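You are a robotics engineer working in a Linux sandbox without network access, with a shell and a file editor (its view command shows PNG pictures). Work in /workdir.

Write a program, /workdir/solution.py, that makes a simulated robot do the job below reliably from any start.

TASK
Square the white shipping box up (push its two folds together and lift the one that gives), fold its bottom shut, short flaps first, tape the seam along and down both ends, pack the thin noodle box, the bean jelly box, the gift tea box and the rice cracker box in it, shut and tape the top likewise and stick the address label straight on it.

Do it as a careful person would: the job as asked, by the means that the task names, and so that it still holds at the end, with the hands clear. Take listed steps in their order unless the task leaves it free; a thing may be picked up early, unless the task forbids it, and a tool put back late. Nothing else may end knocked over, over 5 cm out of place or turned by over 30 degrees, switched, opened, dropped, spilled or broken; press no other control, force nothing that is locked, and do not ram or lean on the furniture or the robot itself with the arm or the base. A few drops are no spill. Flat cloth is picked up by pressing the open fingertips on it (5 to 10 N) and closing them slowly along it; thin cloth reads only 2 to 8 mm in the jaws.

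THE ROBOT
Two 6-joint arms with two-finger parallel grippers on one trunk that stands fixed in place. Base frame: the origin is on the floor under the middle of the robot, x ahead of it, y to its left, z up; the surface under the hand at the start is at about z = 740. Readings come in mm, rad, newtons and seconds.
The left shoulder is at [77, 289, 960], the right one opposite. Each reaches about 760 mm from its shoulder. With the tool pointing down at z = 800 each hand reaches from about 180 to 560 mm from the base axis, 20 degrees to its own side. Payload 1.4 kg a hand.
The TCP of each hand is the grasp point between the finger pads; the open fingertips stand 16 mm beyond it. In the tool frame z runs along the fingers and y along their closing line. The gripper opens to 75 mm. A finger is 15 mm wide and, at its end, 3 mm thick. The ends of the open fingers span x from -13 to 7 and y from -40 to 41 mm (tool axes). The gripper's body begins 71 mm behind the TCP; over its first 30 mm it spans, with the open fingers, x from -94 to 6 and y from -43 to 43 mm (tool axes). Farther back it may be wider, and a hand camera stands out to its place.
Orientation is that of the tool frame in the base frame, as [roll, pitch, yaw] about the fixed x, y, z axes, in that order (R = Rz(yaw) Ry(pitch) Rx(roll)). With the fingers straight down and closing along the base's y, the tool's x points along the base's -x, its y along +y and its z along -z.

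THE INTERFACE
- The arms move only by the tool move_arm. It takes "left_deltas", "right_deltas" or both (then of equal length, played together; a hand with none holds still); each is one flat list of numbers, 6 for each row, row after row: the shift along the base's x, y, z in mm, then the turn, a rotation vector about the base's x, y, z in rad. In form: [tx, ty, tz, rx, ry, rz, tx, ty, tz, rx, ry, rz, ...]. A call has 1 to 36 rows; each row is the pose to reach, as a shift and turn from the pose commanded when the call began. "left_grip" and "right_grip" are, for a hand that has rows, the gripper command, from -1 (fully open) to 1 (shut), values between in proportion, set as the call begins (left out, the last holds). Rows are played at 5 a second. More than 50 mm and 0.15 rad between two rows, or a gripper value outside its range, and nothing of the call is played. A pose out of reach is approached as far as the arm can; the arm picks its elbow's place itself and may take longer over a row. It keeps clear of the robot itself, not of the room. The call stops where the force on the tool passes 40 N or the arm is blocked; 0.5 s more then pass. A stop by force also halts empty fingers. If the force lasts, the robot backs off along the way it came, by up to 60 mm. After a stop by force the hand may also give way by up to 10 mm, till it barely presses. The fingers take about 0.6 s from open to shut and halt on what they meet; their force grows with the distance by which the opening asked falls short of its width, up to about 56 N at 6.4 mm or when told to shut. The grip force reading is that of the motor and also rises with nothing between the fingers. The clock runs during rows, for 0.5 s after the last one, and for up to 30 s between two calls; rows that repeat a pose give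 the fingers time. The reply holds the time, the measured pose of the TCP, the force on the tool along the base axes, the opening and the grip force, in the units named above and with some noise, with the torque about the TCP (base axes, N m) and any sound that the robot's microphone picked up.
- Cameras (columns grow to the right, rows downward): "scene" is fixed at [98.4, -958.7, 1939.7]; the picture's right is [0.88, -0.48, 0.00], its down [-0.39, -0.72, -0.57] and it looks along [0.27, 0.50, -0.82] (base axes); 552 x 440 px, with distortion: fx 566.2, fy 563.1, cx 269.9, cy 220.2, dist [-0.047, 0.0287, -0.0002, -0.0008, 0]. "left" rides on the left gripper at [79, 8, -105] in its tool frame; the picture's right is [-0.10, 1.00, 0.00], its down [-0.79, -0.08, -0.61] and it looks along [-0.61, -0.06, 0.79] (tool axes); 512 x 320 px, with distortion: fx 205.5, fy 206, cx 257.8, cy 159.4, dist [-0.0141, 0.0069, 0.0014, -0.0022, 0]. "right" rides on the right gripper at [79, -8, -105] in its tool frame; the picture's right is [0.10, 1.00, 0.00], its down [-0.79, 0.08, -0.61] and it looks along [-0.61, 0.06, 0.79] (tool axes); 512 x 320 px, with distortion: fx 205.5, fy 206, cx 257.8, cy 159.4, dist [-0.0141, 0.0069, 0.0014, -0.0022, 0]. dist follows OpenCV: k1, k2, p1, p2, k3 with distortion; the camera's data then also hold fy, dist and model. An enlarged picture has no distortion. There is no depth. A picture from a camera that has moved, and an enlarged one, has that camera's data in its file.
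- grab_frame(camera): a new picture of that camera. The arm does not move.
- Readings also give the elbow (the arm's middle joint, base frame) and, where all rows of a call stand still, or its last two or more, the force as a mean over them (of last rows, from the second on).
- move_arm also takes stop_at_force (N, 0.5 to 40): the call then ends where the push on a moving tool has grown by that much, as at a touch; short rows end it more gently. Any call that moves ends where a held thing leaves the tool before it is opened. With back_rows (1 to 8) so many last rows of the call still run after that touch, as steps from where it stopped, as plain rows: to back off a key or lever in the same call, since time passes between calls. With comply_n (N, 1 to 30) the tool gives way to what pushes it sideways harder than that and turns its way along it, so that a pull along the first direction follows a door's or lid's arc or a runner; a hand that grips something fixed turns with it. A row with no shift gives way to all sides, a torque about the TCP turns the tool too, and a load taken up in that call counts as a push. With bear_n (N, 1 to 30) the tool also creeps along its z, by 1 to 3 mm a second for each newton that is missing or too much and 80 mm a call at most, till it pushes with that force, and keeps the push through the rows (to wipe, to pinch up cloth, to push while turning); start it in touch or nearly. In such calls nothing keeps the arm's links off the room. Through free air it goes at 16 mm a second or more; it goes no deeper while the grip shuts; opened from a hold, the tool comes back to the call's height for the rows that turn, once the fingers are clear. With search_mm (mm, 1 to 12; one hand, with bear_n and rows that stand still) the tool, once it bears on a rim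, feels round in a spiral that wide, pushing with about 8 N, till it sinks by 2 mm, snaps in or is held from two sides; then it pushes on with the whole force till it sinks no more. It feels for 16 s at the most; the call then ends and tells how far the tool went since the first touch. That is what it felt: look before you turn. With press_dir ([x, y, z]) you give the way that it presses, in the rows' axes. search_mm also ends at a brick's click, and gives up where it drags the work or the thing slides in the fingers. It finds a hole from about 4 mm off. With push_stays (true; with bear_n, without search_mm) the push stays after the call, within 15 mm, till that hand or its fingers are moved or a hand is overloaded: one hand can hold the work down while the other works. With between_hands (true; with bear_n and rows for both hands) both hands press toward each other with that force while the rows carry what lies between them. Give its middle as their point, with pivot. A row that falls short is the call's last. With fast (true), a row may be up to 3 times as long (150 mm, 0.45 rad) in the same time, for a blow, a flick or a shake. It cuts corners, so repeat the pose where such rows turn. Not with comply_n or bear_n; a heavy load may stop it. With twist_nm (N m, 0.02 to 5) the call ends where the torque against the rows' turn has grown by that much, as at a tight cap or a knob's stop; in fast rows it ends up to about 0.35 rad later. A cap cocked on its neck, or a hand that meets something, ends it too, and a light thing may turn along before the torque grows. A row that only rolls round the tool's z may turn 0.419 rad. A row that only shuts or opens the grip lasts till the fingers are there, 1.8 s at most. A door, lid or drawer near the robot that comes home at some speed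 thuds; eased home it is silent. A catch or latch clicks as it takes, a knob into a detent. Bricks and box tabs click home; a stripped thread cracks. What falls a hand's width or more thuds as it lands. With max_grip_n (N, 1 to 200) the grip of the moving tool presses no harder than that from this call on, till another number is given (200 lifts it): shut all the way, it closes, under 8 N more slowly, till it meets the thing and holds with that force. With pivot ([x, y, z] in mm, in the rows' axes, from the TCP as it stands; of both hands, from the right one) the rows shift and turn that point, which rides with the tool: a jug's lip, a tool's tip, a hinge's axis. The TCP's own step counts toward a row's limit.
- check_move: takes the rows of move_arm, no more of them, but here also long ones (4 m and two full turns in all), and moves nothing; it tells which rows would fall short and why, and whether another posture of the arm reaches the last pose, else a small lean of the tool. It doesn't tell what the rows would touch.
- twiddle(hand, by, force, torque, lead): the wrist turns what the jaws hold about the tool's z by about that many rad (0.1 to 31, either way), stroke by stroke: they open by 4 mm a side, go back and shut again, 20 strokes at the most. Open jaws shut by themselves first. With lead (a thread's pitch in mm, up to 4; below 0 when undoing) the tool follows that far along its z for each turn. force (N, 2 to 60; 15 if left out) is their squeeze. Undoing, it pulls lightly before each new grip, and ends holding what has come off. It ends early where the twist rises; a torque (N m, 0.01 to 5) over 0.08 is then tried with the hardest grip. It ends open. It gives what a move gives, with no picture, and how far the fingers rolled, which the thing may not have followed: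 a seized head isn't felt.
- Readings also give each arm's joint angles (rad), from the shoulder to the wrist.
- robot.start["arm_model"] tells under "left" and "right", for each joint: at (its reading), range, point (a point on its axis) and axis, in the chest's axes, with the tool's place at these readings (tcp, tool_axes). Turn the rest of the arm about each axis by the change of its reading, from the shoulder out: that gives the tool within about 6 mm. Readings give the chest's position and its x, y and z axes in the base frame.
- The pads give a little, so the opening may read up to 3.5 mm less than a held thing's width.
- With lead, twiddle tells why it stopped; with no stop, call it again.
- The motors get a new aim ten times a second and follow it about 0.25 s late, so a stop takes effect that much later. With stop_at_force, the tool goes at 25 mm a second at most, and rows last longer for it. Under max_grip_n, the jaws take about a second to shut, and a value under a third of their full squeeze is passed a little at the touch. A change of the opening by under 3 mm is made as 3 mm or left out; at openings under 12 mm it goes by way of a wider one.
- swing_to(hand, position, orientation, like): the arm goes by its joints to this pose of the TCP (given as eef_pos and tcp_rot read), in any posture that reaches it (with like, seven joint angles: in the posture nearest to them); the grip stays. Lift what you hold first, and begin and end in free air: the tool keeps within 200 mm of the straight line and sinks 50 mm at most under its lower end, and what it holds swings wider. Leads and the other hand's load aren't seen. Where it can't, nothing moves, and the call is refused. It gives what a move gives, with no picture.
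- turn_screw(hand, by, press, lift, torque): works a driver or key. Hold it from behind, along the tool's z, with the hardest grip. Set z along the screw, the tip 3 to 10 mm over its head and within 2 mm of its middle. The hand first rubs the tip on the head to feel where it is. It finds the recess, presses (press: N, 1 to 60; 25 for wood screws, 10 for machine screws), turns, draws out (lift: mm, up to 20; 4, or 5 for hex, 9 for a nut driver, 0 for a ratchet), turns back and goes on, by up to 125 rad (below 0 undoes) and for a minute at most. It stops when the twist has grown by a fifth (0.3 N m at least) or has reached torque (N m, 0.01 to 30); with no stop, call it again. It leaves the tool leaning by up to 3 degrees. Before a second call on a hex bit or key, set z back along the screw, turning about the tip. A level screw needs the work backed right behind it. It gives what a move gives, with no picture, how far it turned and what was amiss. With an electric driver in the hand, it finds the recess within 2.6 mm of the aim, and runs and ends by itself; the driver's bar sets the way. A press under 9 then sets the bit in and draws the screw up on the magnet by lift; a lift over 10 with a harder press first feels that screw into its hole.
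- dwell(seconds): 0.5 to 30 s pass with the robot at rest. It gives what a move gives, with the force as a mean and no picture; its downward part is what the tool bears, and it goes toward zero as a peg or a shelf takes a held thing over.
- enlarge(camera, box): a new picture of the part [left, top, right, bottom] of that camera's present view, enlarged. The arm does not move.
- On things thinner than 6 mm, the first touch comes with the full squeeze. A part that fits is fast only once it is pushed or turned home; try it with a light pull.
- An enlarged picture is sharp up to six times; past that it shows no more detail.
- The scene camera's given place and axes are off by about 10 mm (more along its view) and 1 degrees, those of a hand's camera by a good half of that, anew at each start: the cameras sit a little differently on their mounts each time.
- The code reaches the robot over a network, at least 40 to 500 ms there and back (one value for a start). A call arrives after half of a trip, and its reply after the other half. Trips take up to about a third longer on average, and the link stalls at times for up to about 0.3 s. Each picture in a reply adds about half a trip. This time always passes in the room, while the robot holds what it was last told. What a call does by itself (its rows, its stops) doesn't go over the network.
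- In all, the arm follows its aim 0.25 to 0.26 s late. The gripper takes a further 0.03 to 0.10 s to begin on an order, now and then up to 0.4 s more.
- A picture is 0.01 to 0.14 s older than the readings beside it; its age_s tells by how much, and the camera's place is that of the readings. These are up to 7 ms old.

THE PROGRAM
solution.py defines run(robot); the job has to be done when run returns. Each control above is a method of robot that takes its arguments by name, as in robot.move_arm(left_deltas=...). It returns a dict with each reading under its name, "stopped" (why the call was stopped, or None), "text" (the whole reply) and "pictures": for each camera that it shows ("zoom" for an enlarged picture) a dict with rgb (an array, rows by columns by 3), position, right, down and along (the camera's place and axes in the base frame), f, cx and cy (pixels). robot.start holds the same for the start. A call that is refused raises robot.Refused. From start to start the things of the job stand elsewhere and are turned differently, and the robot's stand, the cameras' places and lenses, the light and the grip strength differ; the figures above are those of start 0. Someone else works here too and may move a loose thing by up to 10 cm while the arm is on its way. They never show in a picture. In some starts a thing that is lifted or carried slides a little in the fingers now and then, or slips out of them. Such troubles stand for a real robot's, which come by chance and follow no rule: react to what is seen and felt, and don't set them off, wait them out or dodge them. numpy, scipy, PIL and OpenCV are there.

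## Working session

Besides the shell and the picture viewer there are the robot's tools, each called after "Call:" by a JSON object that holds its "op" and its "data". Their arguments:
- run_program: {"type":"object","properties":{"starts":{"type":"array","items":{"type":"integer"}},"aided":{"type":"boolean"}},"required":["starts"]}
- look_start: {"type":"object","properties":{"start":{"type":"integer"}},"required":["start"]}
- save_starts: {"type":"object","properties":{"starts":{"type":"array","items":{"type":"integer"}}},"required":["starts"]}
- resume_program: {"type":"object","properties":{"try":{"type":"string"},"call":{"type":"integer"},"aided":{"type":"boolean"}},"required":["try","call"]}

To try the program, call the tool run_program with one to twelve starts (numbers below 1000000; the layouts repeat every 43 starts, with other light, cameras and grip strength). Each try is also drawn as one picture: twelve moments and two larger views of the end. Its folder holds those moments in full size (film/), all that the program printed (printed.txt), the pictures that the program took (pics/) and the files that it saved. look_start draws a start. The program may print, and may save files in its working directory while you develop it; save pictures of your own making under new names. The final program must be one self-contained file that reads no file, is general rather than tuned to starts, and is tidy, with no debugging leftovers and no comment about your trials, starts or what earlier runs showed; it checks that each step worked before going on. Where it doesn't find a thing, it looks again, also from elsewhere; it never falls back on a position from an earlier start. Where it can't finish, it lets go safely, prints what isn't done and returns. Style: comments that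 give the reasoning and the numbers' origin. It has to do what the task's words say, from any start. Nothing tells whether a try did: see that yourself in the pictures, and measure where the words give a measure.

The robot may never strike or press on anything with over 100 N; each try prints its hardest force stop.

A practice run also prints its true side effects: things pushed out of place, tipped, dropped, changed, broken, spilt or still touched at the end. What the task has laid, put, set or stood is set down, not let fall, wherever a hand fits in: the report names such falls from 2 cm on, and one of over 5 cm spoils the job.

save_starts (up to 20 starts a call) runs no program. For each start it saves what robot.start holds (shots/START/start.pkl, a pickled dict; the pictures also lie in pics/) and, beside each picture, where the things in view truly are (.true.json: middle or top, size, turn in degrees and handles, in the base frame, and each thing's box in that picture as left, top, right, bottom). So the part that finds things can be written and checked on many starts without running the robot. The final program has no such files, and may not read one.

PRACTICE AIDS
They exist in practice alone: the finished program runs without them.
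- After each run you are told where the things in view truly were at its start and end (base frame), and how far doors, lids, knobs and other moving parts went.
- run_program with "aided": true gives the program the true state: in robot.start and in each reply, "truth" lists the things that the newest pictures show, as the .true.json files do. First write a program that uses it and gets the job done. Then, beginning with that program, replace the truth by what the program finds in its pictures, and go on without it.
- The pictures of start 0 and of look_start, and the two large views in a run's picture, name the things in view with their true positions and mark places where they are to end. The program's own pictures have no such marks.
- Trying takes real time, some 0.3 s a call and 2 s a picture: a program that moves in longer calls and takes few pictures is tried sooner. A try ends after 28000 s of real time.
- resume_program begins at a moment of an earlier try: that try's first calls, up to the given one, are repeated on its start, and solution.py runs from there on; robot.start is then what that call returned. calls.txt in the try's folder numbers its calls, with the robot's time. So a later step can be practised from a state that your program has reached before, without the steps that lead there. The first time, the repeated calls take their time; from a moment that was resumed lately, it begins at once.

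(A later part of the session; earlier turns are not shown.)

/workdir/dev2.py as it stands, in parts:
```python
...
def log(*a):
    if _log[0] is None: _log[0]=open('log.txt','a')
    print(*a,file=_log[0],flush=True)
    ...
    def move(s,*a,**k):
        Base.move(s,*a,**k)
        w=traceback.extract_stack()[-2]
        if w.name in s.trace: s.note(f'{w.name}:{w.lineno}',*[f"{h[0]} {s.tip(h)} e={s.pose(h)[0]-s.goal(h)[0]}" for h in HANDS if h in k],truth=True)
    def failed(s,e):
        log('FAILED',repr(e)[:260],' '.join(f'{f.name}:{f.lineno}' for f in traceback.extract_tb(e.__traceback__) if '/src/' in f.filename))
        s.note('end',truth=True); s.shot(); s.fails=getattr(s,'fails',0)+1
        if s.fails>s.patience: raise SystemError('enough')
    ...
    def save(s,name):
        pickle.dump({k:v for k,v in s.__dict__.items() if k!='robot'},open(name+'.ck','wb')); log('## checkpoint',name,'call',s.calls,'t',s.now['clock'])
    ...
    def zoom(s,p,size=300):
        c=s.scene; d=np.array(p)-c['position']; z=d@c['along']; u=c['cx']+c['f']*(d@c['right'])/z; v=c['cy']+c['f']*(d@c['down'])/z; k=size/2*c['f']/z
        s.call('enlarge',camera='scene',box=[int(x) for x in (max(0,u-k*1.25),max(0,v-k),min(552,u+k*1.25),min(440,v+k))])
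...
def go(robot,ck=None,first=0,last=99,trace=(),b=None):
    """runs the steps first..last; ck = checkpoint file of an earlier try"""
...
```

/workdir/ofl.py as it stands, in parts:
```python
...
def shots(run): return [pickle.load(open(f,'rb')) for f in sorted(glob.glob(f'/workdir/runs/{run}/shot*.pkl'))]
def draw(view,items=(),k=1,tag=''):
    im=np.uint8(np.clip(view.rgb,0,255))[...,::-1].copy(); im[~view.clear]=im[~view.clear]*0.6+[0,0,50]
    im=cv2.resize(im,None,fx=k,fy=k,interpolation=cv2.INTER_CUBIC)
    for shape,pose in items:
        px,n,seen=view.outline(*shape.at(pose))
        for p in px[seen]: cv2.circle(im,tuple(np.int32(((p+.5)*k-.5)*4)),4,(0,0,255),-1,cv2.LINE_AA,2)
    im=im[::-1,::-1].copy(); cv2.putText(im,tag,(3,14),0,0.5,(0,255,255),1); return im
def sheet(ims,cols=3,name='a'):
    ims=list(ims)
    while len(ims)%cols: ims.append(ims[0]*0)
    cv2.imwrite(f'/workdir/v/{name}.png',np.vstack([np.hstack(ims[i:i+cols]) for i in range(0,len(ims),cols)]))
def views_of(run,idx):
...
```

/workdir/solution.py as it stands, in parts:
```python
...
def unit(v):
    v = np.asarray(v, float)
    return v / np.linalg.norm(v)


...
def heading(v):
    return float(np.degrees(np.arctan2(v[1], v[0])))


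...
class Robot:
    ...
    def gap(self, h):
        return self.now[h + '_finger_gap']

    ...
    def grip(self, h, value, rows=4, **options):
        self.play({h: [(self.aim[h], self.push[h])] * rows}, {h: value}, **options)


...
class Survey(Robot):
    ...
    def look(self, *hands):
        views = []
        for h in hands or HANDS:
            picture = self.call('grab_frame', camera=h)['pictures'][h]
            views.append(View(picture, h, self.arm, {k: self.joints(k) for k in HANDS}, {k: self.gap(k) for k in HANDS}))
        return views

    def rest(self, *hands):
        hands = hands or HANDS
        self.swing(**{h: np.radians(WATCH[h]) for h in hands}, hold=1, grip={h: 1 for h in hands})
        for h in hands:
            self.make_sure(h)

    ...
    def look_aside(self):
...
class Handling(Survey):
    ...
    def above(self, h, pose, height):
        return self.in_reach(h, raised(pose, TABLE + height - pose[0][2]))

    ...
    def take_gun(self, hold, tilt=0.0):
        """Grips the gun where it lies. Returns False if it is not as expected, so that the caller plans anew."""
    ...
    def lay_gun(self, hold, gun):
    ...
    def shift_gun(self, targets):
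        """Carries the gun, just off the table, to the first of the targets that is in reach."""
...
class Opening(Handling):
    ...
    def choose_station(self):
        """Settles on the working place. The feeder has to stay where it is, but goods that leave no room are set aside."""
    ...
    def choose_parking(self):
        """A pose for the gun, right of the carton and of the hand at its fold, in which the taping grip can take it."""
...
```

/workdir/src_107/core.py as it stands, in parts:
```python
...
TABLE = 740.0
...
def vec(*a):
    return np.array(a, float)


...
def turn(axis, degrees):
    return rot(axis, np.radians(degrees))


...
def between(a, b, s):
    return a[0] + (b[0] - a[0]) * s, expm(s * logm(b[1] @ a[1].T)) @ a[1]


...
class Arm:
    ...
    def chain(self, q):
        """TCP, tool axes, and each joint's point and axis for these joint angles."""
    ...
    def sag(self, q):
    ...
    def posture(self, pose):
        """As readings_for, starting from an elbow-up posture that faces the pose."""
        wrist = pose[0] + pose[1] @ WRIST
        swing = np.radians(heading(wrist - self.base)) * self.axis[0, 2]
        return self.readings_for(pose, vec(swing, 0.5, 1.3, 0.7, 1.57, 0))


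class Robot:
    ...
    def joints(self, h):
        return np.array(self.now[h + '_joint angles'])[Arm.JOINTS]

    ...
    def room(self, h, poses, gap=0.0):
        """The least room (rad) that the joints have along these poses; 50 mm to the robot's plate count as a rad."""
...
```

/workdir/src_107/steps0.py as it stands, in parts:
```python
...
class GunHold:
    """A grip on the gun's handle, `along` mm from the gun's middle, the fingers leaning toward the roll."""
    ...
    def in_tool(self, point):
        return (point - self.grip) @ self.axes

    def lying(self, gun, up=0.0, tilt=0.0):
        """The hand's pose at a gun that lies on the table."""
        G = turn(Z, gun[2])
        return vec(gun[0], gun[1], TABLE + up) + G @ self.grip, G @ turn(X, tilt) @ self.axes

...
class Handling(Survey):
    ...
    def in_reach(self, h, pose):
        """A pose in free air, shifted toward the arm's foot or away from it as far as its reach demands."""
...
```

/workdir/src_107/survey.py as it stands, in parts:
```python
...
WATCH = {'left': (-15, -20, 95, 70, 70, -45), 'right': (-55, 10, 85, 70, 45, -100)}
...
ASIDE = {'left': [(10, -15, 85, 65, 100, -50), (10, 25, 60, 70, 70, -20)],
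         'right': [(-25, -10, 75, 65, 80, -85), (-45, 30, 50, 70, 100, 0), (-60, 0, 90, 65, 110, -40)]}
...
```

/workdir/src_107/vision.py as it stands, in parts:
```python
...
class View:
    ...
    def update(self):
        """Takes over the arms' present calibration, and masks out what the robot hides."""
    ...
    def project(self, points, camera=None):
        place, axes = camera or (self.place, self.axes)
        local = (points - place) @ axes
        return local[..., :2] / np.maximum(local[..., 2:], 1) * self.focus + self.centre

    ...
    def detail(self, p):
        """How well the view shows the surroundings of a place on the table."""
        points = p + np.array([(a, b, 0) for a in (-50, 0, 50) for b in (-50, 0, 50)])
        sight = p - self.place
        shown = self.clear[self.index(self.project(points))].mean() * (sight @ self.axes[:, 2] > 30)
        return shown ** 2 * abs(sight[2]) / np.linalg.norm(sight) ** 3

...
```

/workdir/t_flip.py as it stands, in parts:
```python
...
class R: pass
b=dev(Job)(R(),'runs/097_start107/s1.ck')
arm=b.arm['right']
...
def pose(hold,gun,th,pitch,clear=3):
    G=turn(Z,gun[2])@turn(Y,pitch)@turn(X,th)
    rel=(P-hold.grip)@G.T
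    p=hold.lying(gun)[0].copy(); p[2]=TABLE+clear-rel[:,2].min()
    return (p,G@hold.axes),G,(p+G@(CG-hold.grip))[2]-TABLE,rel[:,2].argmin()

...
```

```bash
cd /workdir && cat > t_flip2.py <<'E'
from t_flip import *
for lean,cam in ((45,-1),(52,-1)):
  for th,pitch in ((128,35),(133,33),(133,37),(140,34)):
    hold=GunHold(-72,lean,cam)
    ps,G,cg,k=pose(hold,vec(0,0,0),th,pitch)
    rel=(P-hold.grip)@G.T
    print(lean,th,pitch,'from flat %.0f'%np.degrees(np.arccos(-G[2,2])),'nose',round(rel[48:96,2].min()-rel[:48,2].min()),'tcp',round(ps[0][2]-TABLE))
    for rad in (430,480,530,580):
        out=[]
        for yaw in range(-70,41,6):
            gun=np.r_[(arm.base+turn(Z,-50)@(rad*X))[:2],yaw]
            ps,G,cg,k=pose(hold,gun,th,pitch)
            out.append((b.room('right',[ps],64),yaw,np.degrees(arm.posture(ps)[0]),round(b.room('right',[pose(hold,gun,th*s,pitch*min(1,2*s))[0] for s in np.linspace(0,1,8)],64),2)))
        print('   ',rad,*max(out,key=lambda o:o[0]))
E
python3 t_flip2.py
```

```text
45 128 35 from flat 60 nose 11 tcp 141
    430 0.07626421340674172 -34 [-83.7  44.8 132.3 -55.2   6.4 102.5] 0.08
    480 0.046987444313763685 -28 [-79.8  49.3 111.8 -26.7   4.7  90. ] 0.05
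    530 0.09199602207036017 -28 [-76.6  56.  101.9 -40.3   7.3 106.9] -0.06
    580 0.06295840793223006 -28 [-74.   63.   87.7 -40.6   9.6 114.4] -0.15
45 133 33 from flat 55 nose 10 tcp 137
    430 -0.2159030193024578 -28 [-83.8  56.  127.9 -87.7   1.8 130.4] -0.28
    480 -0.04003468803094684 -22 [-79.8  55.1 108.7 -40.7  -0.3 103.6] -0.27
    530 -0.195560548257248 -10 [-76.2  91.1  20.   99.2   2.9  17.1] -0.28
    580 -0.0478107185722621 -16 [-74.2  77.2  49.2  30.9  -0.7  69.6] -0.31
45 133 37 from flat 57 nose 3 tcp 142
    430 0.034579251081821416 -22 [-83.9  58.6  89.6  69.3   4.   11.8] 0.03
    480 0.08002424410201904 -28 [-79.9  50.7 117.9 -52.1   6.6 112.4] 0.08
    530 0.03699207536827105 -22 [-76.9  57.2  93.8 -17.7   4.1  95.6] -0.11
    580 0.0733725316507163 -22 [-74.3  64.8  81.1 -27.9   6.2 110.9] -0.24
45 140 34 from flat 51 nose 2 tcp 136
    430 -0.08614402300445101 -22 [-83.8  57.1  98.4  49.   -2.9  28.3] -0.09
    480 -0.08940363883790586 -16 [-79.8  56.8 102.  -20.7  -3.1  94.3] -0.37
    530 -0.16327440121867354 -4 [-75.9  91.6  20.   96.    1.7  25.6] -0.32
    580 -0.09396765974757128 -10 [-74.2  75.8  59.4  -5.2  -3.4 102.3] -0.37
52 128 35 from flat 60 nose 11 tcp 141
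    430 0.1926072396924331 -34 [-83.9  38.6 135.2 -44.4  13.   95.1] 0.19
    480 0.22381210025978238 -34 [-79.5  43.9 125.9 -50.2  16.6 105.2] 0.22
    530 0.20786668442588288 -28 [-76.8  50.7 105.1 -29.5  13.9  98.2] 0.21
    580 0.2400643417406625 -28 [-74.   57.4  91.7 -28.5  16.1 104.2] -0.05
52 133 33 from flat 55 nose 10 tcp 137
    430 0.0991933018217514 -28 [-84.3  43.8 130.5 -45.5   7.7  98. ] 0.1
    480 0.10887273261410169 -28 [-80.   49.6 121.4 -55.8  11.2 111.8] 0.11
    530 0.11569281378229529 -22 [-77.1  55.8  99.9 -31.8   8.6 103. ] -0.02
    580 0.12373419591302581 -22 [-74.4  62.8  86.  -32.9  10.9 110.9] -0.12
52 133 37 from flat 57 nose 3 tcp 142
    430 0.20855663023418836 -34 [-83.8  39.3 138.6 -54.9  14.8 106.1] 0.21
    480 0.19260309024493816 -28 [-80.1  44.4 120.2 -36.   13.  100.5] 0.19
    530 0.16548592505590132 -28 [-76.7  50.2 109.1 -38.6  15.8 108.5] 0.17
    580 0.18742009933403214 -22 [-74.5  59.8  83.7 -13.9  12.7  99.5] -0.15
52 140 34 from flat 51 nose 2 tcp 136
    430 0.04638842088615021 -22 [-84.5  45.7 125.9 -36.3   4.7  97.1] 0.05
    480 0.047293692224280745 -10 [-80.2  72.9  59.8  85.1   4.7  14.9] -0.27
    530 0.0619969981259933 -16 [-77.3  58.5  95.1 -26.2   5.6 105.1] -0.09
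    580 0.02484026009533316 -10 [-74.7  75.2  51.5  29.7   3.4  76.1] -0.31
```

```bash
cd /workdir && cat > t_flip3.py <<'E'
from t_flip import *
for cam in (-1,1):
  for rad in (420,480,530,580):
    for rel in (70,90,110):
        gun=np.r_[(arm.base+turn(Z,-50)@(rad*X))[:2],-50+rel]
        over=np.r_[gun[:2]+(turn(Z,gun[2])@(-36*Y))[:2],gun[2]+180]
        H=lambda lam,up,along=0:GunHold(along,lam,-cam).lying(gun,up)
        r=lambda *p: round(float(b.room('right',list(p),30)),2)
        print(cam,rad,rel,'take',[r(GunHold(-105,l,cam).lying(over),GunHold(-105,l,cam).lying(over,45)) for l in (10,25,38)],'pivot',[r(H(l,250)) for l in (60,45,20,0,-20,-45,-60)],'lay',[r(H(l,0,-105),H(l,45,-105)) for l in (30,38,45)])
E
python3 t_flip3.py
```

```text
-1 420 70 take [-0.01, -0.13, -0.24] pivot [0.31, 0.24, 0.06, -0.18, -0.26, -0.49, -0.69] lay [0.66, 0.62, 0.57]
-1 420 90 take [0.31, 0.18, 0.05] pivot [-0.36, -0.26, -0.26, -0.26, -0.26, -0.27, -0.45] lay [0.18, 0.01, -0.17]
-1 420 110 take [0.65, 0.54, 0.43] pivot [-0.52, -0.37, -0.26, -0.26, -0.1, 0.14, 0.21] lay [-0.16, -0.22, -0.27]
-1 480 70 take [-0.05, -0.15, -0.25] pivot [0.22, 0.09, -0.17, -0.2, -0.25, -0.36, -0.49] lay [0.53, 0.49, 0.45]
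-1 480 90 take [0.28, 0.02, -0.07] pivot [-0.27, -0.24, -0.17, -0.18, -0.18, -0.22, -0.26] lay [-0.1, -0.14, -0.17]
-1 480 110 take [0.52, 0.55, 0.49] pivot [-0.45, -0.37, -0.29, -0.22, -0.14, -0.07, 0.05] lay [-0.33, -0.39, -0.44]
-1 530 70 take [-0.2, -0.3, -0.38] pivot [-0.03, -0.07, -0.18, -0.27, -0.36, -0.46, -0.52] lay [0.29, 0.22, 0.09]
-1 530 90 take [-0.1, -0.14, -0.19] pivot [-0.28, -0.29, -0.31, -0.31, -0.32, -0.31, -0.31] lay [-0.24, -0.27, -0.3]
-1 530 110 take [0.14, 0.3, 0.32] pivot [-0.54, -0.5, -0.43, -0.36, -0.27, -0.16, -0.09] lay [-0.47, -0.53, -0.58]
-1 580 70 take [-0.34, -0.43, -0.52] pivot [-0.14, -0.2, -0.31, -0.4, -0.49, -0.59, -0.64] lay [-0.1, -0.11, -0.12]
-1 580 90 take [-0.25, -0.29, -0.32] pivot [-0.4, -0.42, -0.44, -0.45, -0.45, -0.44, -0.42] lay [-0.37, -0.4, -0.43]
-1 580 110 take [-0.14, -0.11, -0.1] pivot [-0.66, -0.64, -0.57, -0.5, -0.41, -0.28, -0.2] lay [-0.62, -0.67, -0.72]
1 420 70 take [-0.01, -0.12, -0.22] pivot [0.23, 0.15, -0.1, -0.26, -0.26, -0.38, -0.54] lay [0.44, 0.37, 0.3]
1 420 90 take [0.45, 0.27, 0.02] pivot [-0.41, -0.26, -0.26, -0.26, -0.26, -0.26, -0.39] lay [0.09, 0.0, -0.08]
1 420 110 take [0.54, 0.65, 0.63] pivot [-0.66, -0.47, -0.26, -0.17, 0.06, 0.24, 0.29] lay [-0.22, -0.28, -0.33]
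1 480 70 take [-0.19, -0.3, -0.39] pivot [0.06, -0.07, -0.14, -0.22, -0.29, -0.37, -0.46] lay [0.49, 0.44, 0.38]
1 480 90 take [-0.01, -0.08, -0.14] pivot [-0.26, -0.21, -0.18, -0.17, -0.18, -0.25, -0.27] lay [-0.03, -0.06, -0.1]
1 480 110 take [0.49, 0.55, 0.5] pivot [-0.48, -0.36, -0.25, -0.2, -0.17, 0.09, 0.22] lay [-0.19, -0.25, -0.31]
1 530 70 take [-0.32, -0.43, -0.53] pivot [-0.09, -0.16, -0.27, -0.36, -0.43, -0.5, -0.54] lay [0.31, 0.31, 0.29]
1 530 90 take [-0.16, -0.22, -0.27] pivot [-0.31, -0.31, -0.32, -0.31, -0.3, -0.29, -0.28] lay [-0.16, -0.19, -0.22]
1 530 110 take [0.31, 0.33, 0.26] pivot [-0.52, -0.46, -0.36, -0.27, -0.17, -0.07, -0.02] lay [-0.32, -0.38, -0.43]
1 580 70 take [-0.48, -0.58, -0.67] pivot [-0.2, -0.28, -0.41, -0.5, -0.57, -0.63, -0.66] lay [-0.11, -0.1, -0.1]
1 580 90 take [-0.31, -0.35, -0.4] pivot [-0.42, -0.44, -0.45, -0.45, -0.44, -0.42, -0.39] lay [-0.31, -0.32, -0.35]
1 580 110 take [-0.11, -0.1, -0.1] pivot [-0.64, -0.59, -0.49, -0.4, -0.31, -0.2, -0.13] lay [-0.47, -0.53, -0.58]
```

```bash
cd /workdir && cat > t_flip3.py <<'E'
from t_flip import *
for cam in (-1,1):
  for rad in (460,490,520):
        at=lambda rel: np.r_[(arm.base+turn(Z,-50)@(rad*X))[:2],-50+rel]
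        r=lambda *p: round(float(b.room('right',list(p),30)),2)
        print(cam,rad,'take',[[r(GunHold(-105,l,cam).lying(at(rel+180)),GunHold(-105,l,cam).lying(at(rel+180),45)) for l in (25,38)] for rel in (115,130)],'lay',[[r(GunHold(-105,l,-cam).lying(at(rel)),GunHold(-105,l,-cam).lying(at(rel),45)) for l in (38,48)] for rel in (70,55)])
        for tilt in (-20,20): print('    pivot',tilt,[r(GunHold(0,l,-cam).lying(at(90),235,tilt)) for l in (65,45,20,0,-20,-45,-65)])
E
python3 t_flip3.py
```

```text
-1 460 take [[0.68, 0.59], [1.0, 0.92]] lay [[0.55, 0.47], [0.45, 0.5]]
    pivot -20 [-0.27, 0.14, 0.37, 0.43, 0.4, 0.2, -0.26]
    pivot 20 [-0.4, -0.33, -0.34, -0.36, -0.37, -0.36, -0.39]
-1 490 take [[0.7, 0.62], [0.97, 0.92]] lay [[0.46, 0.39], [0.41, 0.44]]
    pivot -20 [-0.15, -0.05, 0.26, 0.33, 0.31, 0.08, -0.26]
    pivot 20 [-0.33, -0.34, -0.39, -0.43, -0.44, -0.4, -0.36]
-1 520 take [[0.65, 0.65], [0.9, 0.93]] lay [[0.33, 0.23], [0.36, 0.39]]
    pivot -20 [-0.16, -0.09, -0.03, -0.01, -0.01, -0.04, -0.12]
    pivot 20 [-0.33, -0.4, -0.48, -0.52, -0.52, -0.49, -0.43]
1 460 take [[0.52, 0.61], [0.2, 0.25]] lay [[0.42, 0.32], [0.74, 0.69]]
    pivot -20 [-0.26, 0.19, 0.4, 0.43, 0.38, 0.13, -0.27]
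    pivot 20 [-0.37, -0.35, -0.36, -0.36, -0.34, -0.35, -0.43]
1 490 take [[0.48, 0.56], [0.16, 0.2]] lay [[0.44, 0.36], [0.77, 0.72]]
    pivot -20 [-0.26, 0.08, 0.31, 0.33, 0.27, -0.05, -0.17]
    pivot 20 [-0.36, -0.4, -0.43, -0.43, -0.39, -0.34, -0.34]
1 520 take [[0.45, 0.52], [0.12, 0.15]] lay [[0.37, 0.33], [0.8, 0.73]]
    pivot -20 [-0.12, -0.04, -0.01, 0.01, -0.02, -0.09, -0.16]
    pivot 20 [-0.42, -0.48, -0.52, -0.52, -0.48, -0.4, -0.34]
```

```bash
cd /workdir && cat > t_flip3.py <<'E'
from t_flip import *
def path(ps,n=8): return [between(a,c,s) for a,c in zip(ps,ps[1:]) for s in np.linspace(0,1,n)]
r=lambda p: round(float(b.room('right',p,30)),2)
def low(ps,hold,pts): return int(min((p+hold.in_tool(pts)@R.T)[:,2].min() for p,R in ps)-TABLE)
PN=P*[1,-1,1]+[0,-36,0]
for cam in (-1,1):
  for rad in (430,480,530,570):
   for prad,up,tilt in ((440,260,-20),(460,255,-20)):
        at=lambda rel,rad=rad: np.r_[(arm.base+turn(Z,-50)@(rad*X))[:2],-50+rel]
        A,B=GunHold(-105,38,cam),GunHold(-105,38,-cam)
        H=lambda l:GunHold(1.5*l,l,-cam).lying(at(90,prad),up,tilt)
        p1=path([A.lying(at(300)),b.in_reach('right',A.lying(at(300),140)),H(55)]); p2=[H(l) for l in range(55,-66,-10)]; p3=path([H(-65),b.in_reach('right',B.lying(at(60),140)),B.lying(at(60))])
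        print(cam,rad,prad,r(p1),r(p2),r(p3),low(p1[8:],A,P),low(p3[:8],B,PN))
E
python3 t_flip3.py
```

```text
-1 430 440 0.35 0.32 0.32 33 26
-1 430 460 0.32 0.3 0.3 29 22
-1 480 440 0.35 0.32 0.32 33 26
-1 480 460 0.32 0.3 0.3 29 22
-1 530 440 0.35 0.32 0.32 33 26
-1 530 460 0.31 0.3 0.3 29 22
-1 570 440 0.33 0.32 0.25 33 26
-1 570 460 0.29 0.3 0.25 29 22
1 430 440 0.34 0.31 0.31 33 26
1 430 460 0.34 0.27 0.27 29 22
1 480 440 0.34 0.31 0.31 33 26
1 480 460 0.34 0.27 0.27 29 22
1 530 440 0.34 0.31 0.31 33 26
1 530 460 0.33 0.27 0.27 29 22
1 570 440 0.33 0.31 0.24 33 26
1 570 460 0.33 0.27 0.24 29 22
```

```bash
cd /workdir && cat > exp_flip.py <<'E'
import sys; sys.path.insert(0,'/workdir')
from dev2 import *
def flip(self,force=10):
    def tell(tag):
        self.zoom(vec(380,-660,880),600); t=self.truth['blue tape gun']; p,R=self.pose('right')
        log(tag,{k:v for k,v in t.items() if k not in('name','box','size')},'centre in tool',(vec(*t['centre'])-p)@R,'gap',self.gap('right'),self.now['right_finger_force'])
    foot, place = self.arm['right'].base[:2], (self.home + self.parking)[:2] / 2
    bearing = heading(place - foot)
    taking, laying = GunHold(-105, 38, -1), GunHold(-105, 38, 1)
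    high = lambda lean: GunHold(1.5 * lean, lean, 1).lying(np.r_[foot + 465 * unit(place - foot), bearing + 90], 255, -20)
    self.shift_gun([np.r_[place, bearing - 60]])
    self.save('f0')
    while not self.take_gun(taking): pass
    tell('taken')
    self.move(right=self.above('right', taking.lying(self.gun), 170),speed=80); tell('up')
    self.move(right=high(55), spin=0.4); tell('high')
    self.grip('right', 1, 6, max_grip_n=force); tell('loose')
    for lean in range(35, -66, -20):
        try: self.move(right=high(lean), spin=0.3)
        except Trouble as e: log('TROUBLE',e); self.move(right=high(lean), spin=0.3)
        tell(lean)
    self.grip('right', 1, max_grip_n=200); tell('tight')
    self.arm['right'].load = (laying.WEIGHT, laying.in_tool(laying.CENTRE))
    g=np.r_[place, bearing + 60]
    self.move(right=self.above('right', laying.lying(g), 170), spin=0.4); tell('over')
    self.lay_gun(laying, g); tell('laid'); log('meant',g)
    self.look('right'); self.rest(); self.look_aside(); self.save('f1')
def run(robot):
    b=go(robot,None,0,0); b.choose_station(); b.parking=b.choose_parking(); b.strayed.add('gun'); b.save('p')
    try: flip(b)
    except Exception as e: b.failed(e)
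E
cp exp_flip.py solution.py
```

```text
(no output)
```

Call:
{"op": "run_program", "data": {"starts": [337], "aided": true}}

```text
start 337: the program ran to its end; ended at 214 s after 129 calls; force stops 0; side effects: none; picture: runs/108_start337/film.png
truly, at the start (base frame, mm): white shipping box middle [390.0, -215.0, 742.0], turned -90.0 degrees; thin noodle box middle [458.0, 152.0, 754.0], turned -36.0 degrees; white shipping box inside top [345.0, -215.0, 828.0], turned -90.0 degrees; bean jelly box middle [335.0, -30.0, 755.0], turned 2.0 degrees; gift tea box middle [320.0, 48.0, 760.0], turned -2.0 degrees; rice cracker box middle [315.0, 130.0, 760.0], turned 1.0 degrees; address label middle [525.0, 0.0, 815.0], turned -90.0 degrees; white shipping box left wall middle [390.0, -180.0, 749.0], turned to 2.0 degrees (shut 90.0, open 0.0); white shipping box left bottom flap middle [300.0, -180.0, 749.0], turned to 0.0 degrees (shut 90.0, open 0.0); white shipping box front bottom flap middle [296.0, -215.0, 742.0], turned to 0.0 degrees (shut 90.0, open 0.0); white shipping box left top flap middle [480.0, -180.0, 749.0], turned to 0.0 degrees (shut 90.0, open 0.0); white shipping box front top flap middle [484.0, -215.0, 742.0], turned to 0.0 degrees (shut 90.0, open 0.0); white shipping box back wall middle [390.0, -385.0, 752.0], turned to 178.0 degrees (shut 90.0, open 0.0); white shipping box back bottom flap middle [296.0, -385.0, 752.0], turned to 0.0 degrees (shut 90.0, open 0.0); white shipping box back top flap middle [484.0, -385.0, 752.0], turned to 0.0 degrees (shut 90.0, open 0.0); white shipping box right wall middle [390.0, -420.0, 745.0], turned to 2.0 degrees (shut 90.0, open 0.0)
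truly, at the end (base frame, mm): white shipping box middle [390.0, -215.0, 742.0], turned -90.0 degrees; thin noodle box middle [458.0, 152.0, 754.0], turned -36.0 degrees; white shipping box inside top [345.0, -215.0, 828.0], turned -90.0 degrees; bean jelly box middle [335.0, -30.0, 755.0], turned 2.0 degrees; gift tea box middle [320.0, 48.0, 760.0], turned -2.0 degrees; rice cracker box middle [315.0, 130.0, 760.0], turned 1.0 degrees; address label middle [525.0, 0.0, 815.0], turned -90.0 degrees; white shipping box right wall middle [390.0, -420.0, 745.0], turned to 2.0 degrees (shut 90.0, open 0.0); white shipping box right bottom flap middle [300.0, -420.0, 745.0], turned to -0.0 degrees (shut 90.0, open 0.0); blue tape gun middle [360.0, -732.0, 767.0], turned 5.0 degrees; white shipping box back wall middle [390.0, -385.0, 752.0], turned to 178.0 degrees (shut 90.0, open 0.0); white shipping box back bottom flap middle [296.0, -385.0, 752.0], turned to 0.0 degrees (shut 90.0, open 0.0); white shipping box right top flap middle [480.0, -420.0, 745.0], turned to -0.0 degrees (shut 90.0, open 0.0); white shipping box back top flap middle [484.0, -385.0, 752.0], turned to 0.0 degrees (shut 90.0, open 0.0); white shipping box front bottom flap middle [296.0, -215.0, 742.0], turned to 0.0 degrees (shut 90.0, open 0.0)
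truly, parts that move: white shipping box left wall turns from 90 (shut) to 0 (open) degrees: 2 at the start, 2 to 2 on the way, 2 at the end; white shipping box left bottom flap turns from 90 (shut) to 0 (open) degrees: 0 at the start, 0 to 0 on the way, 0 at the end; white shipping box front bottom flap turns from 90 (shut) to 0 (open) degrees: 0 at the start, 0 to 0 on the way, 0 at the end; white shipping box left top flap turns from 90 (shut) to 0 (open) degrees: 0 at the start, 0 to 0 on the way, 0 at the end; white shipping box front top flap turns from 90 (shut) to 0 (open) degrees: 0 at the start, 0 to 0 on the way, 0 at the end; white shipping box back wall turns from 90 (shut) to 0 (open) degrees: 178 at the start, 178 to 178 on the way, 178 at the end; white shipping box back bottom flap turns from 90 (shut) to 0 (open) degrees: 0 at the start, 0 to 0 on the way, 0 at the end; white shipping box back top flap turns from 90 (shut) to 0 (open) degrees: 0 at the start, 0 to 0 on the way, 0 at the end
```

```bash
cd /workdir && cp final_107.py solution.py; grep -v "ang \|find (" runs/108_start337/log.txt | tail -42 | cut -c1-260; cat pick.py
```

```text
== 0 finding the things
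[53 90s]    find the tape gun (array([ 393.8, -660.8,    8.3,    0. ]), 112, 205, 41)
[53 90s]    find the label (array([519. , -20.7,  -3.5,   0. ]), 80, 176, 26)
[56 104s]    find the label (array([514.1, -24.1,  -2.9,   0. ]), 69, 88, 40)
[56 104s]    find the thin noodle box (array([463.4, 133. , 141.2,   0. ]), 136, 171, 85)
[56 104s]    find the bean jelly box (array([328.2, -44.3, 180.1,   0. ]), 165, 200, 92)
[56 104s]    find the gift tea box (array([316.9,  34.2,  -4.3,   0. ]), 143, 184, 86)
[56 104s]    find the rice cracker box (array([316.5, 117.4,  -1.5,   0. ]), 98, 165, 48)
## checkpoint s0 call 56 t 104.3
DONE
[56 104s] station [ 380. -305.  -90.] 17.26 False
## checkpoint p call 56 t 104.3
[56 104s] shift gun [ 393.8 -660.8    8.3] [ 325.5 -707.1 -116.9] [ 0.  0. -1.] -1.0 0
[58 116s]    find the tape gun (array([ 396.5, -661.4,    8. ,    0. ]), 41, 45, 27)
[63 119s]    last look [-1.6  0.5  0.3] 30 39 [-1.6  0.5  0.3] 1
[73 135s]    find the tape gun (array([ 325.2, -706.1, -116.7,    0. ]), 42, 44, 29)
[73 135s] gun lies [ 325.2 -706.1 -116.7]
      true gun ([356, -690, 769], -115, 0) expected  gap 63.3
## checkpoint f0 call 75 t 140.3
[77 146s]    find the tape gun (array([ 324.6, -706.4, -116.4,    0. ]), 34, 41, 22)
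[82 150s]    last look [-0.  -1.9  0.7] 31 52 [-0.7 -2.3  0.5] 2
taken {'centre': [356.0, -690.0, 769.0], 'yaw': -115.0, 'tilt': 0, 'foot_top_z': [740.0, 798.0], 'handles': [[379.0, -598.0, 769.0]]} centre in tool [-61.2  39.6  49.6] gap 21.9 55.2
up {'centre': [359.0, -692.0, 903.0], 'yaw': -114.0, 'tilt': 0, 'foot_top_z': [874.0, 932.0], 'handles': [[381.0, -600.0, 903.0]]} centre in tool [-59.   39.3  50.8] gap 21.9 55.1
high {'centre': [459.0, -680.0, 934.0], 'yaw': -46.0, 'tilt': 93, 'foot_top_z': [767.0, 1100.0], 'handles': [[427.0, -643.0, 1015.0]]} centre in tool [-62.2  21.3  96.4] gap 21.9 54.2
loose {'centre': [460.0, -681.0, 933.0], 'yaw': -46.0, 'tilt': 93, 'foot_top_z': [766.0, 1100.0], 'handles': [[427.0, -644.0, 1015.0]]} centre in tool [-62.9  20.8  97.3] gap 21.9 12.1
35 {'centre': [407.0, -720.0, 927.0], 'yaw': -92.0, 'tilt': 76, 'foot_top_z': [760.0, 1095.0], 'handles': [[399.0, -668.0, 1007.0]]} centre in tool [-53.9  20.6  93. ] gap 22.2 13.1
15 {'centre': [370.0, -746.0, 927.0], 'yaw': -101.0, 'tilt': 72, 'foot_top_z': [760.0, 1094.0], 'handles': [[369.0, -692.0, 1005.0]]} centre in tool [-29.5  21.8 103.5] gap 22.2 13.9
-5 {'centre': [341.0, -765.0, 928.0], 'yaw': -98.0, 'tilt': 74, 'foot_top_z': [761.0, 1095.0], 'handles': [[338.0, -711.0, 1007.0]]} centre in tool [  6.2  23.2 108.5] gap 22.2 13.2
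-25 {'centre': [313.0, -779.0, 934.0], 'yaw': -98.0, 'tilt': 73, 'foot_top_z': [767.0, 1101.0], 'handles': [[309.0, -726.0, 1013.0]]} centre in tool [40.1 24.4 98.7] gap 21.9 12.6
-45 {'centre': [285.0, -792.0, 935.0], 'yaw': -100.0, 'tilt': 73, 'foot_top_z': [769.0, 1102.0], 'handles': [[282.0, -740.0, 1015.0]]} centre in tool [69.  24.1 78.7] gap 21.9 12.0
-65 {'centre': [259.0, -805.0, 938.0], 'yaw': -101.0, 'tilt': 73, 'foot_top_z': [771.0, 1104.0], 'handles': [[257.0, -753.0, 1018.0]]} centre in tool [88.  22.8 52. ] gap 21.9 12.3
tight {'centre': [260.0, -804.0, 937.0], 'yaw': -99.0, 'tilt': 75, 'foot_top_z': [770.0, 1104.0], 'handles': [[257.0, -753.0, 1018.0]]} centre in tool [89.2 22.9 49.9] gap 21.9 54.1
over {'centre': [361.0, -729.0, 897.0], 'yaw': 4.0, 'tilt': 178, 'foot_top_z': [861.0, 933.0], 'handles': [[266.0, -719.0, 900.0]]} centre in tool [101.1   6.9  95.4] gap 21.9 53.9
laid {'centre': [360.0, -732.0, 767.0], 'yaw': 5.0, 'tilt': 176, 'foot_top_z': [727.0, 808.0], 'handles': [[265.0, -723.0, 761.0]]} centre in tool [ 34.4   7.5 181.4] gap 63.3 0.2
meant [ 325.5 -707.1    3.1]
## checkpoint f1 call 129 t 214.3
"""pick.py RUN s:regex[:max] ... -> v/a.png of the shots whose 'cam tag' matches"""
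import glob,pickle,cv2,re,sys,os,numpy as np
ims=[]; W=int(os.environ.get('W',400)); K=int(os.environ.get('K',4)); H=W*4//5
for a in sys.argv[2:]:
    s,rx,*n=a.split(':'); P=[pickle.load(open(f,'rb')) for f in sorted(glob.glob(f'/workdir/runs/{sys.argv[1]}_start{s}/shot*.pkl'))]
    P=[p for p in P if re.search(rx,f"{p['cam']} {p['tag']} {p['call']}")]
    if n: P=P[:int(n[0])] if int(n[0])>0 else P[int(n[0]):]
    for p in P:
        h=min(H,W*p['rgb'].shape[0]//p['rgb'].shape[1]); im=np.zeros((H,W,3),np.uint8); im[:h]=cv2.resize(p['rgb'],(W,h),interpolation=cv2.INTER_AREA)[...,::-1]
        cv2.putText(im,f"{s} {p['call']} {p['tag'][-22:]}",(3,14),0,0.5,(0,255,255),1); ims.append(im)
while len(ims)%K: ims.append(ims[0]*0)
cv2.imwrite('/workdir/v/a.png',np.vstack([np.hstack(ims[i:i+K]) for i in range(0,len(ims),K)]))
```

```bash
cd /workdir && cat > t_ov.py <<'E'
from ofl import *
run='108_start337'; P=shots(run)
idx=[i for i,p in enumerate(P) if p['cam']=='right' and p['call']>112]
V=views_of(run,idx); print([P[i]['call'] for i in idx])
g=vec(330,-747,3.3)
ims=[]
for v in V:
    xs,ys=np.meshgrid(np.arange(-180,180,.6),np.arange(100,-100,-.6))
    pts=np.stack([xs,ys,0*xs+52],-1)@turn(Z,g[2]).T+vec(g[0],g[1],TABLE)
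    px=np.float32(v.project(pts)); im=np.uint8(cv2.remap(v.rgb,px[...,0],px[...,1],cv2.INTER_CUBIC).clip(0,255))[...,::-1].copy()
    for x in range(-150,151,50): cv2.line(im,(int((x+180)/.6),0),(int((x+180)/.6),400),(0,255,255),1); cv2.putText(im,str(x),(int((x+180)/.6),12),0,.4,(0,0,255))
    for y in range(-50,51,50): cv2.line(im,(0,int((100-y)/.6)),(600,int((100-y)/.6)),(0,255,255),1)
    ims.append(im)
sheet([ims[0],ims[-1],cv2.resize(draw(V[0]),ims[0].shape[1::-1]),cv2.resize(draw(V[-1]),ims[0].shape[1::-1])],2)
E
python3 t_ov.py
```

```text
[114, 117, 124, 126, 128]
```

View /workdir/v/a.png

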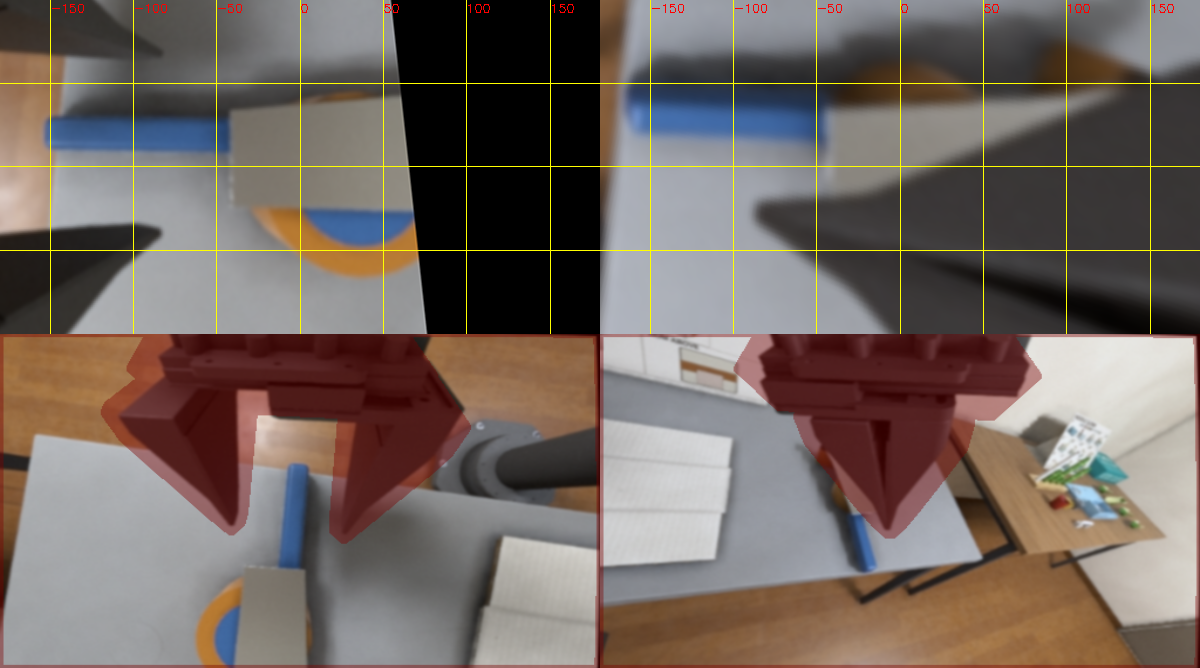

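```bash
cd /workdir && cat > t_cov.py <<'E'
from ofl import *
from steps3 import *
run='108_start337'; P=shots(run)
i=[i for i,p in enumerate(P) if p['cam']=='right'][-1]
v0=views_of(run,[i])[0]
import copy
def view(q):
    v=copy.copy(v0); v.joints=dict(v0.joints,right=np.radians(q)); v.sag=v.arms['right'].sag(v.joints['right']); v.update(); return v
xs,ys=range(200,651,50),range(-400,-951,-50)
def cov(v): return np.array([[v.detail(vec(x,y,TABLE+40))*1e6 for y in ys] for x in xs])
base=np.max([cov(view(q)) for q in [WATCH['right']]+ASIDE['right']],0)
print(base)
res=[]
for q in product((-85,-70,-55,-40),(-10,5,20),(80,100),(65,80),(90,110),(-40,0,40)):
    p=v0.arms['right'].chain(np.radians(q))[0]
    if p[2]<TABLE+250: continue
    c=np.maximum(base,cov(view(q))); res.append((np.minimum(c,4).mean(),q,p))
res.sort(key=lambda r:-r[0])
for r in res[:5]: print(r)
print(np.maximum(base,cov(view(res[0][1]))))
E
python3 t_cov.py
```

```text
[[0.6 2.5 5.9 6.  5.8 5.4 4.8 3.3 2.8 2.4 2.5 2.1]
 [0.6 2.2 5.1 5.2 5.1 4.8 3.4 1.7 1.  1.7 2.4 2.4]
 [1.7 2.5 4.4 4.4 4.3 4.1 2.2 1.1 2.1 3.  3.  2.4]
 [3.6 3.1 3.6 3.7 3.6 2.7 2.  3.3 3.5 3.6 2.9 2.3]
 [3.4 3.6 3.  3.  3.  2.9 4.5 4.9 4.1 3.4 2.7 2.2]
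 [3.5 3.3 2.5 2.5 2.6 4.4 5.  4.3 3.6 3.  2.5 2. ]
 [2.9 3.  2.4 2.2 3.8 4.6 4.2 3.7 3.1 2.1 1.3 1.1]
 [2.5 2.8 2.7 3.1 3.9 3.7 3.4 3.1 2.7 1.8 0.9 0.5]
 [2.2 2.3 2.3 3.2 3.2 3.  2.8 2.5 2.2 1.6 0.5 0.2]
 [1.9 2.  2.  2.6 2.5 2.4 2.3 2.1 1.9 1.7 0.6 0.1]]
(np.float64(3.10050251062535), (-40, 20, 80, 65, 110, -40), array([ 302.5, -612.4, 1002.8]))
(np.float64(3.091144863609817), (-40, 20, 80, 80, 110, -40), array([ 257.9, -575. , 1004. ]))
(np.float64(3.050419743322382), (-40, 5, 100, 65, 110, -40), array([ 236.5, -557. ,  994.4]))
(np.float64(3.0359548515361), (-40, 20, 80, 65, 110, 0), array([ 313.9, -587.3,  990.8]))
(np.float64(3.0036697376648336), (-40, 5, 80, 80, 110, -40), array([ 241.1, -560.9, 1082.3]))
[[0.7 2.5 5.9 6.  5.8 5.4 4.8 3.3 2.8 2.4 2.5 2.1]
 [1.9 5.8 8.4 9.  9.  8.5 7.5 6.3 5.2 4.2 3.3 2.7]
 [3.5 6.9 7.8 8.3 8.3 7.8 7.  5.9 4.9 4.  3.2 2.6]
 [4.1 6.1 6.8 7.2 5.7 4.2 3.7 4.2 4.4 3.7 3.  2.4]
 [4.5 5.2 5.7 4.8 3.  2.9 4.5 4.9 4.1 3.4 2.7 2.2]
 [3.8 4.3 3.7 2.5 2.6 4.4 5.  4.3 3.6 3.  2.5 2. ]
 [3.2 3.  2.4 2.2 3.8 4.6 4.2 3.7 3.1 2.1 2.1 1.7]
 [2.5 2.8 2.7 3.1 3.9 3.7 3.4 3.1 2.7 1.8 1.8 1.5]
 [2.2 2.3 2.3 3.2 3.2 3.  2.8 2.5 2.2 1.6 1.5 1.3]
 [1.9 2.  2.  2.6 2.5 2.4 2.3 2.1 1.9 1.7 1.  1.1]]
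```

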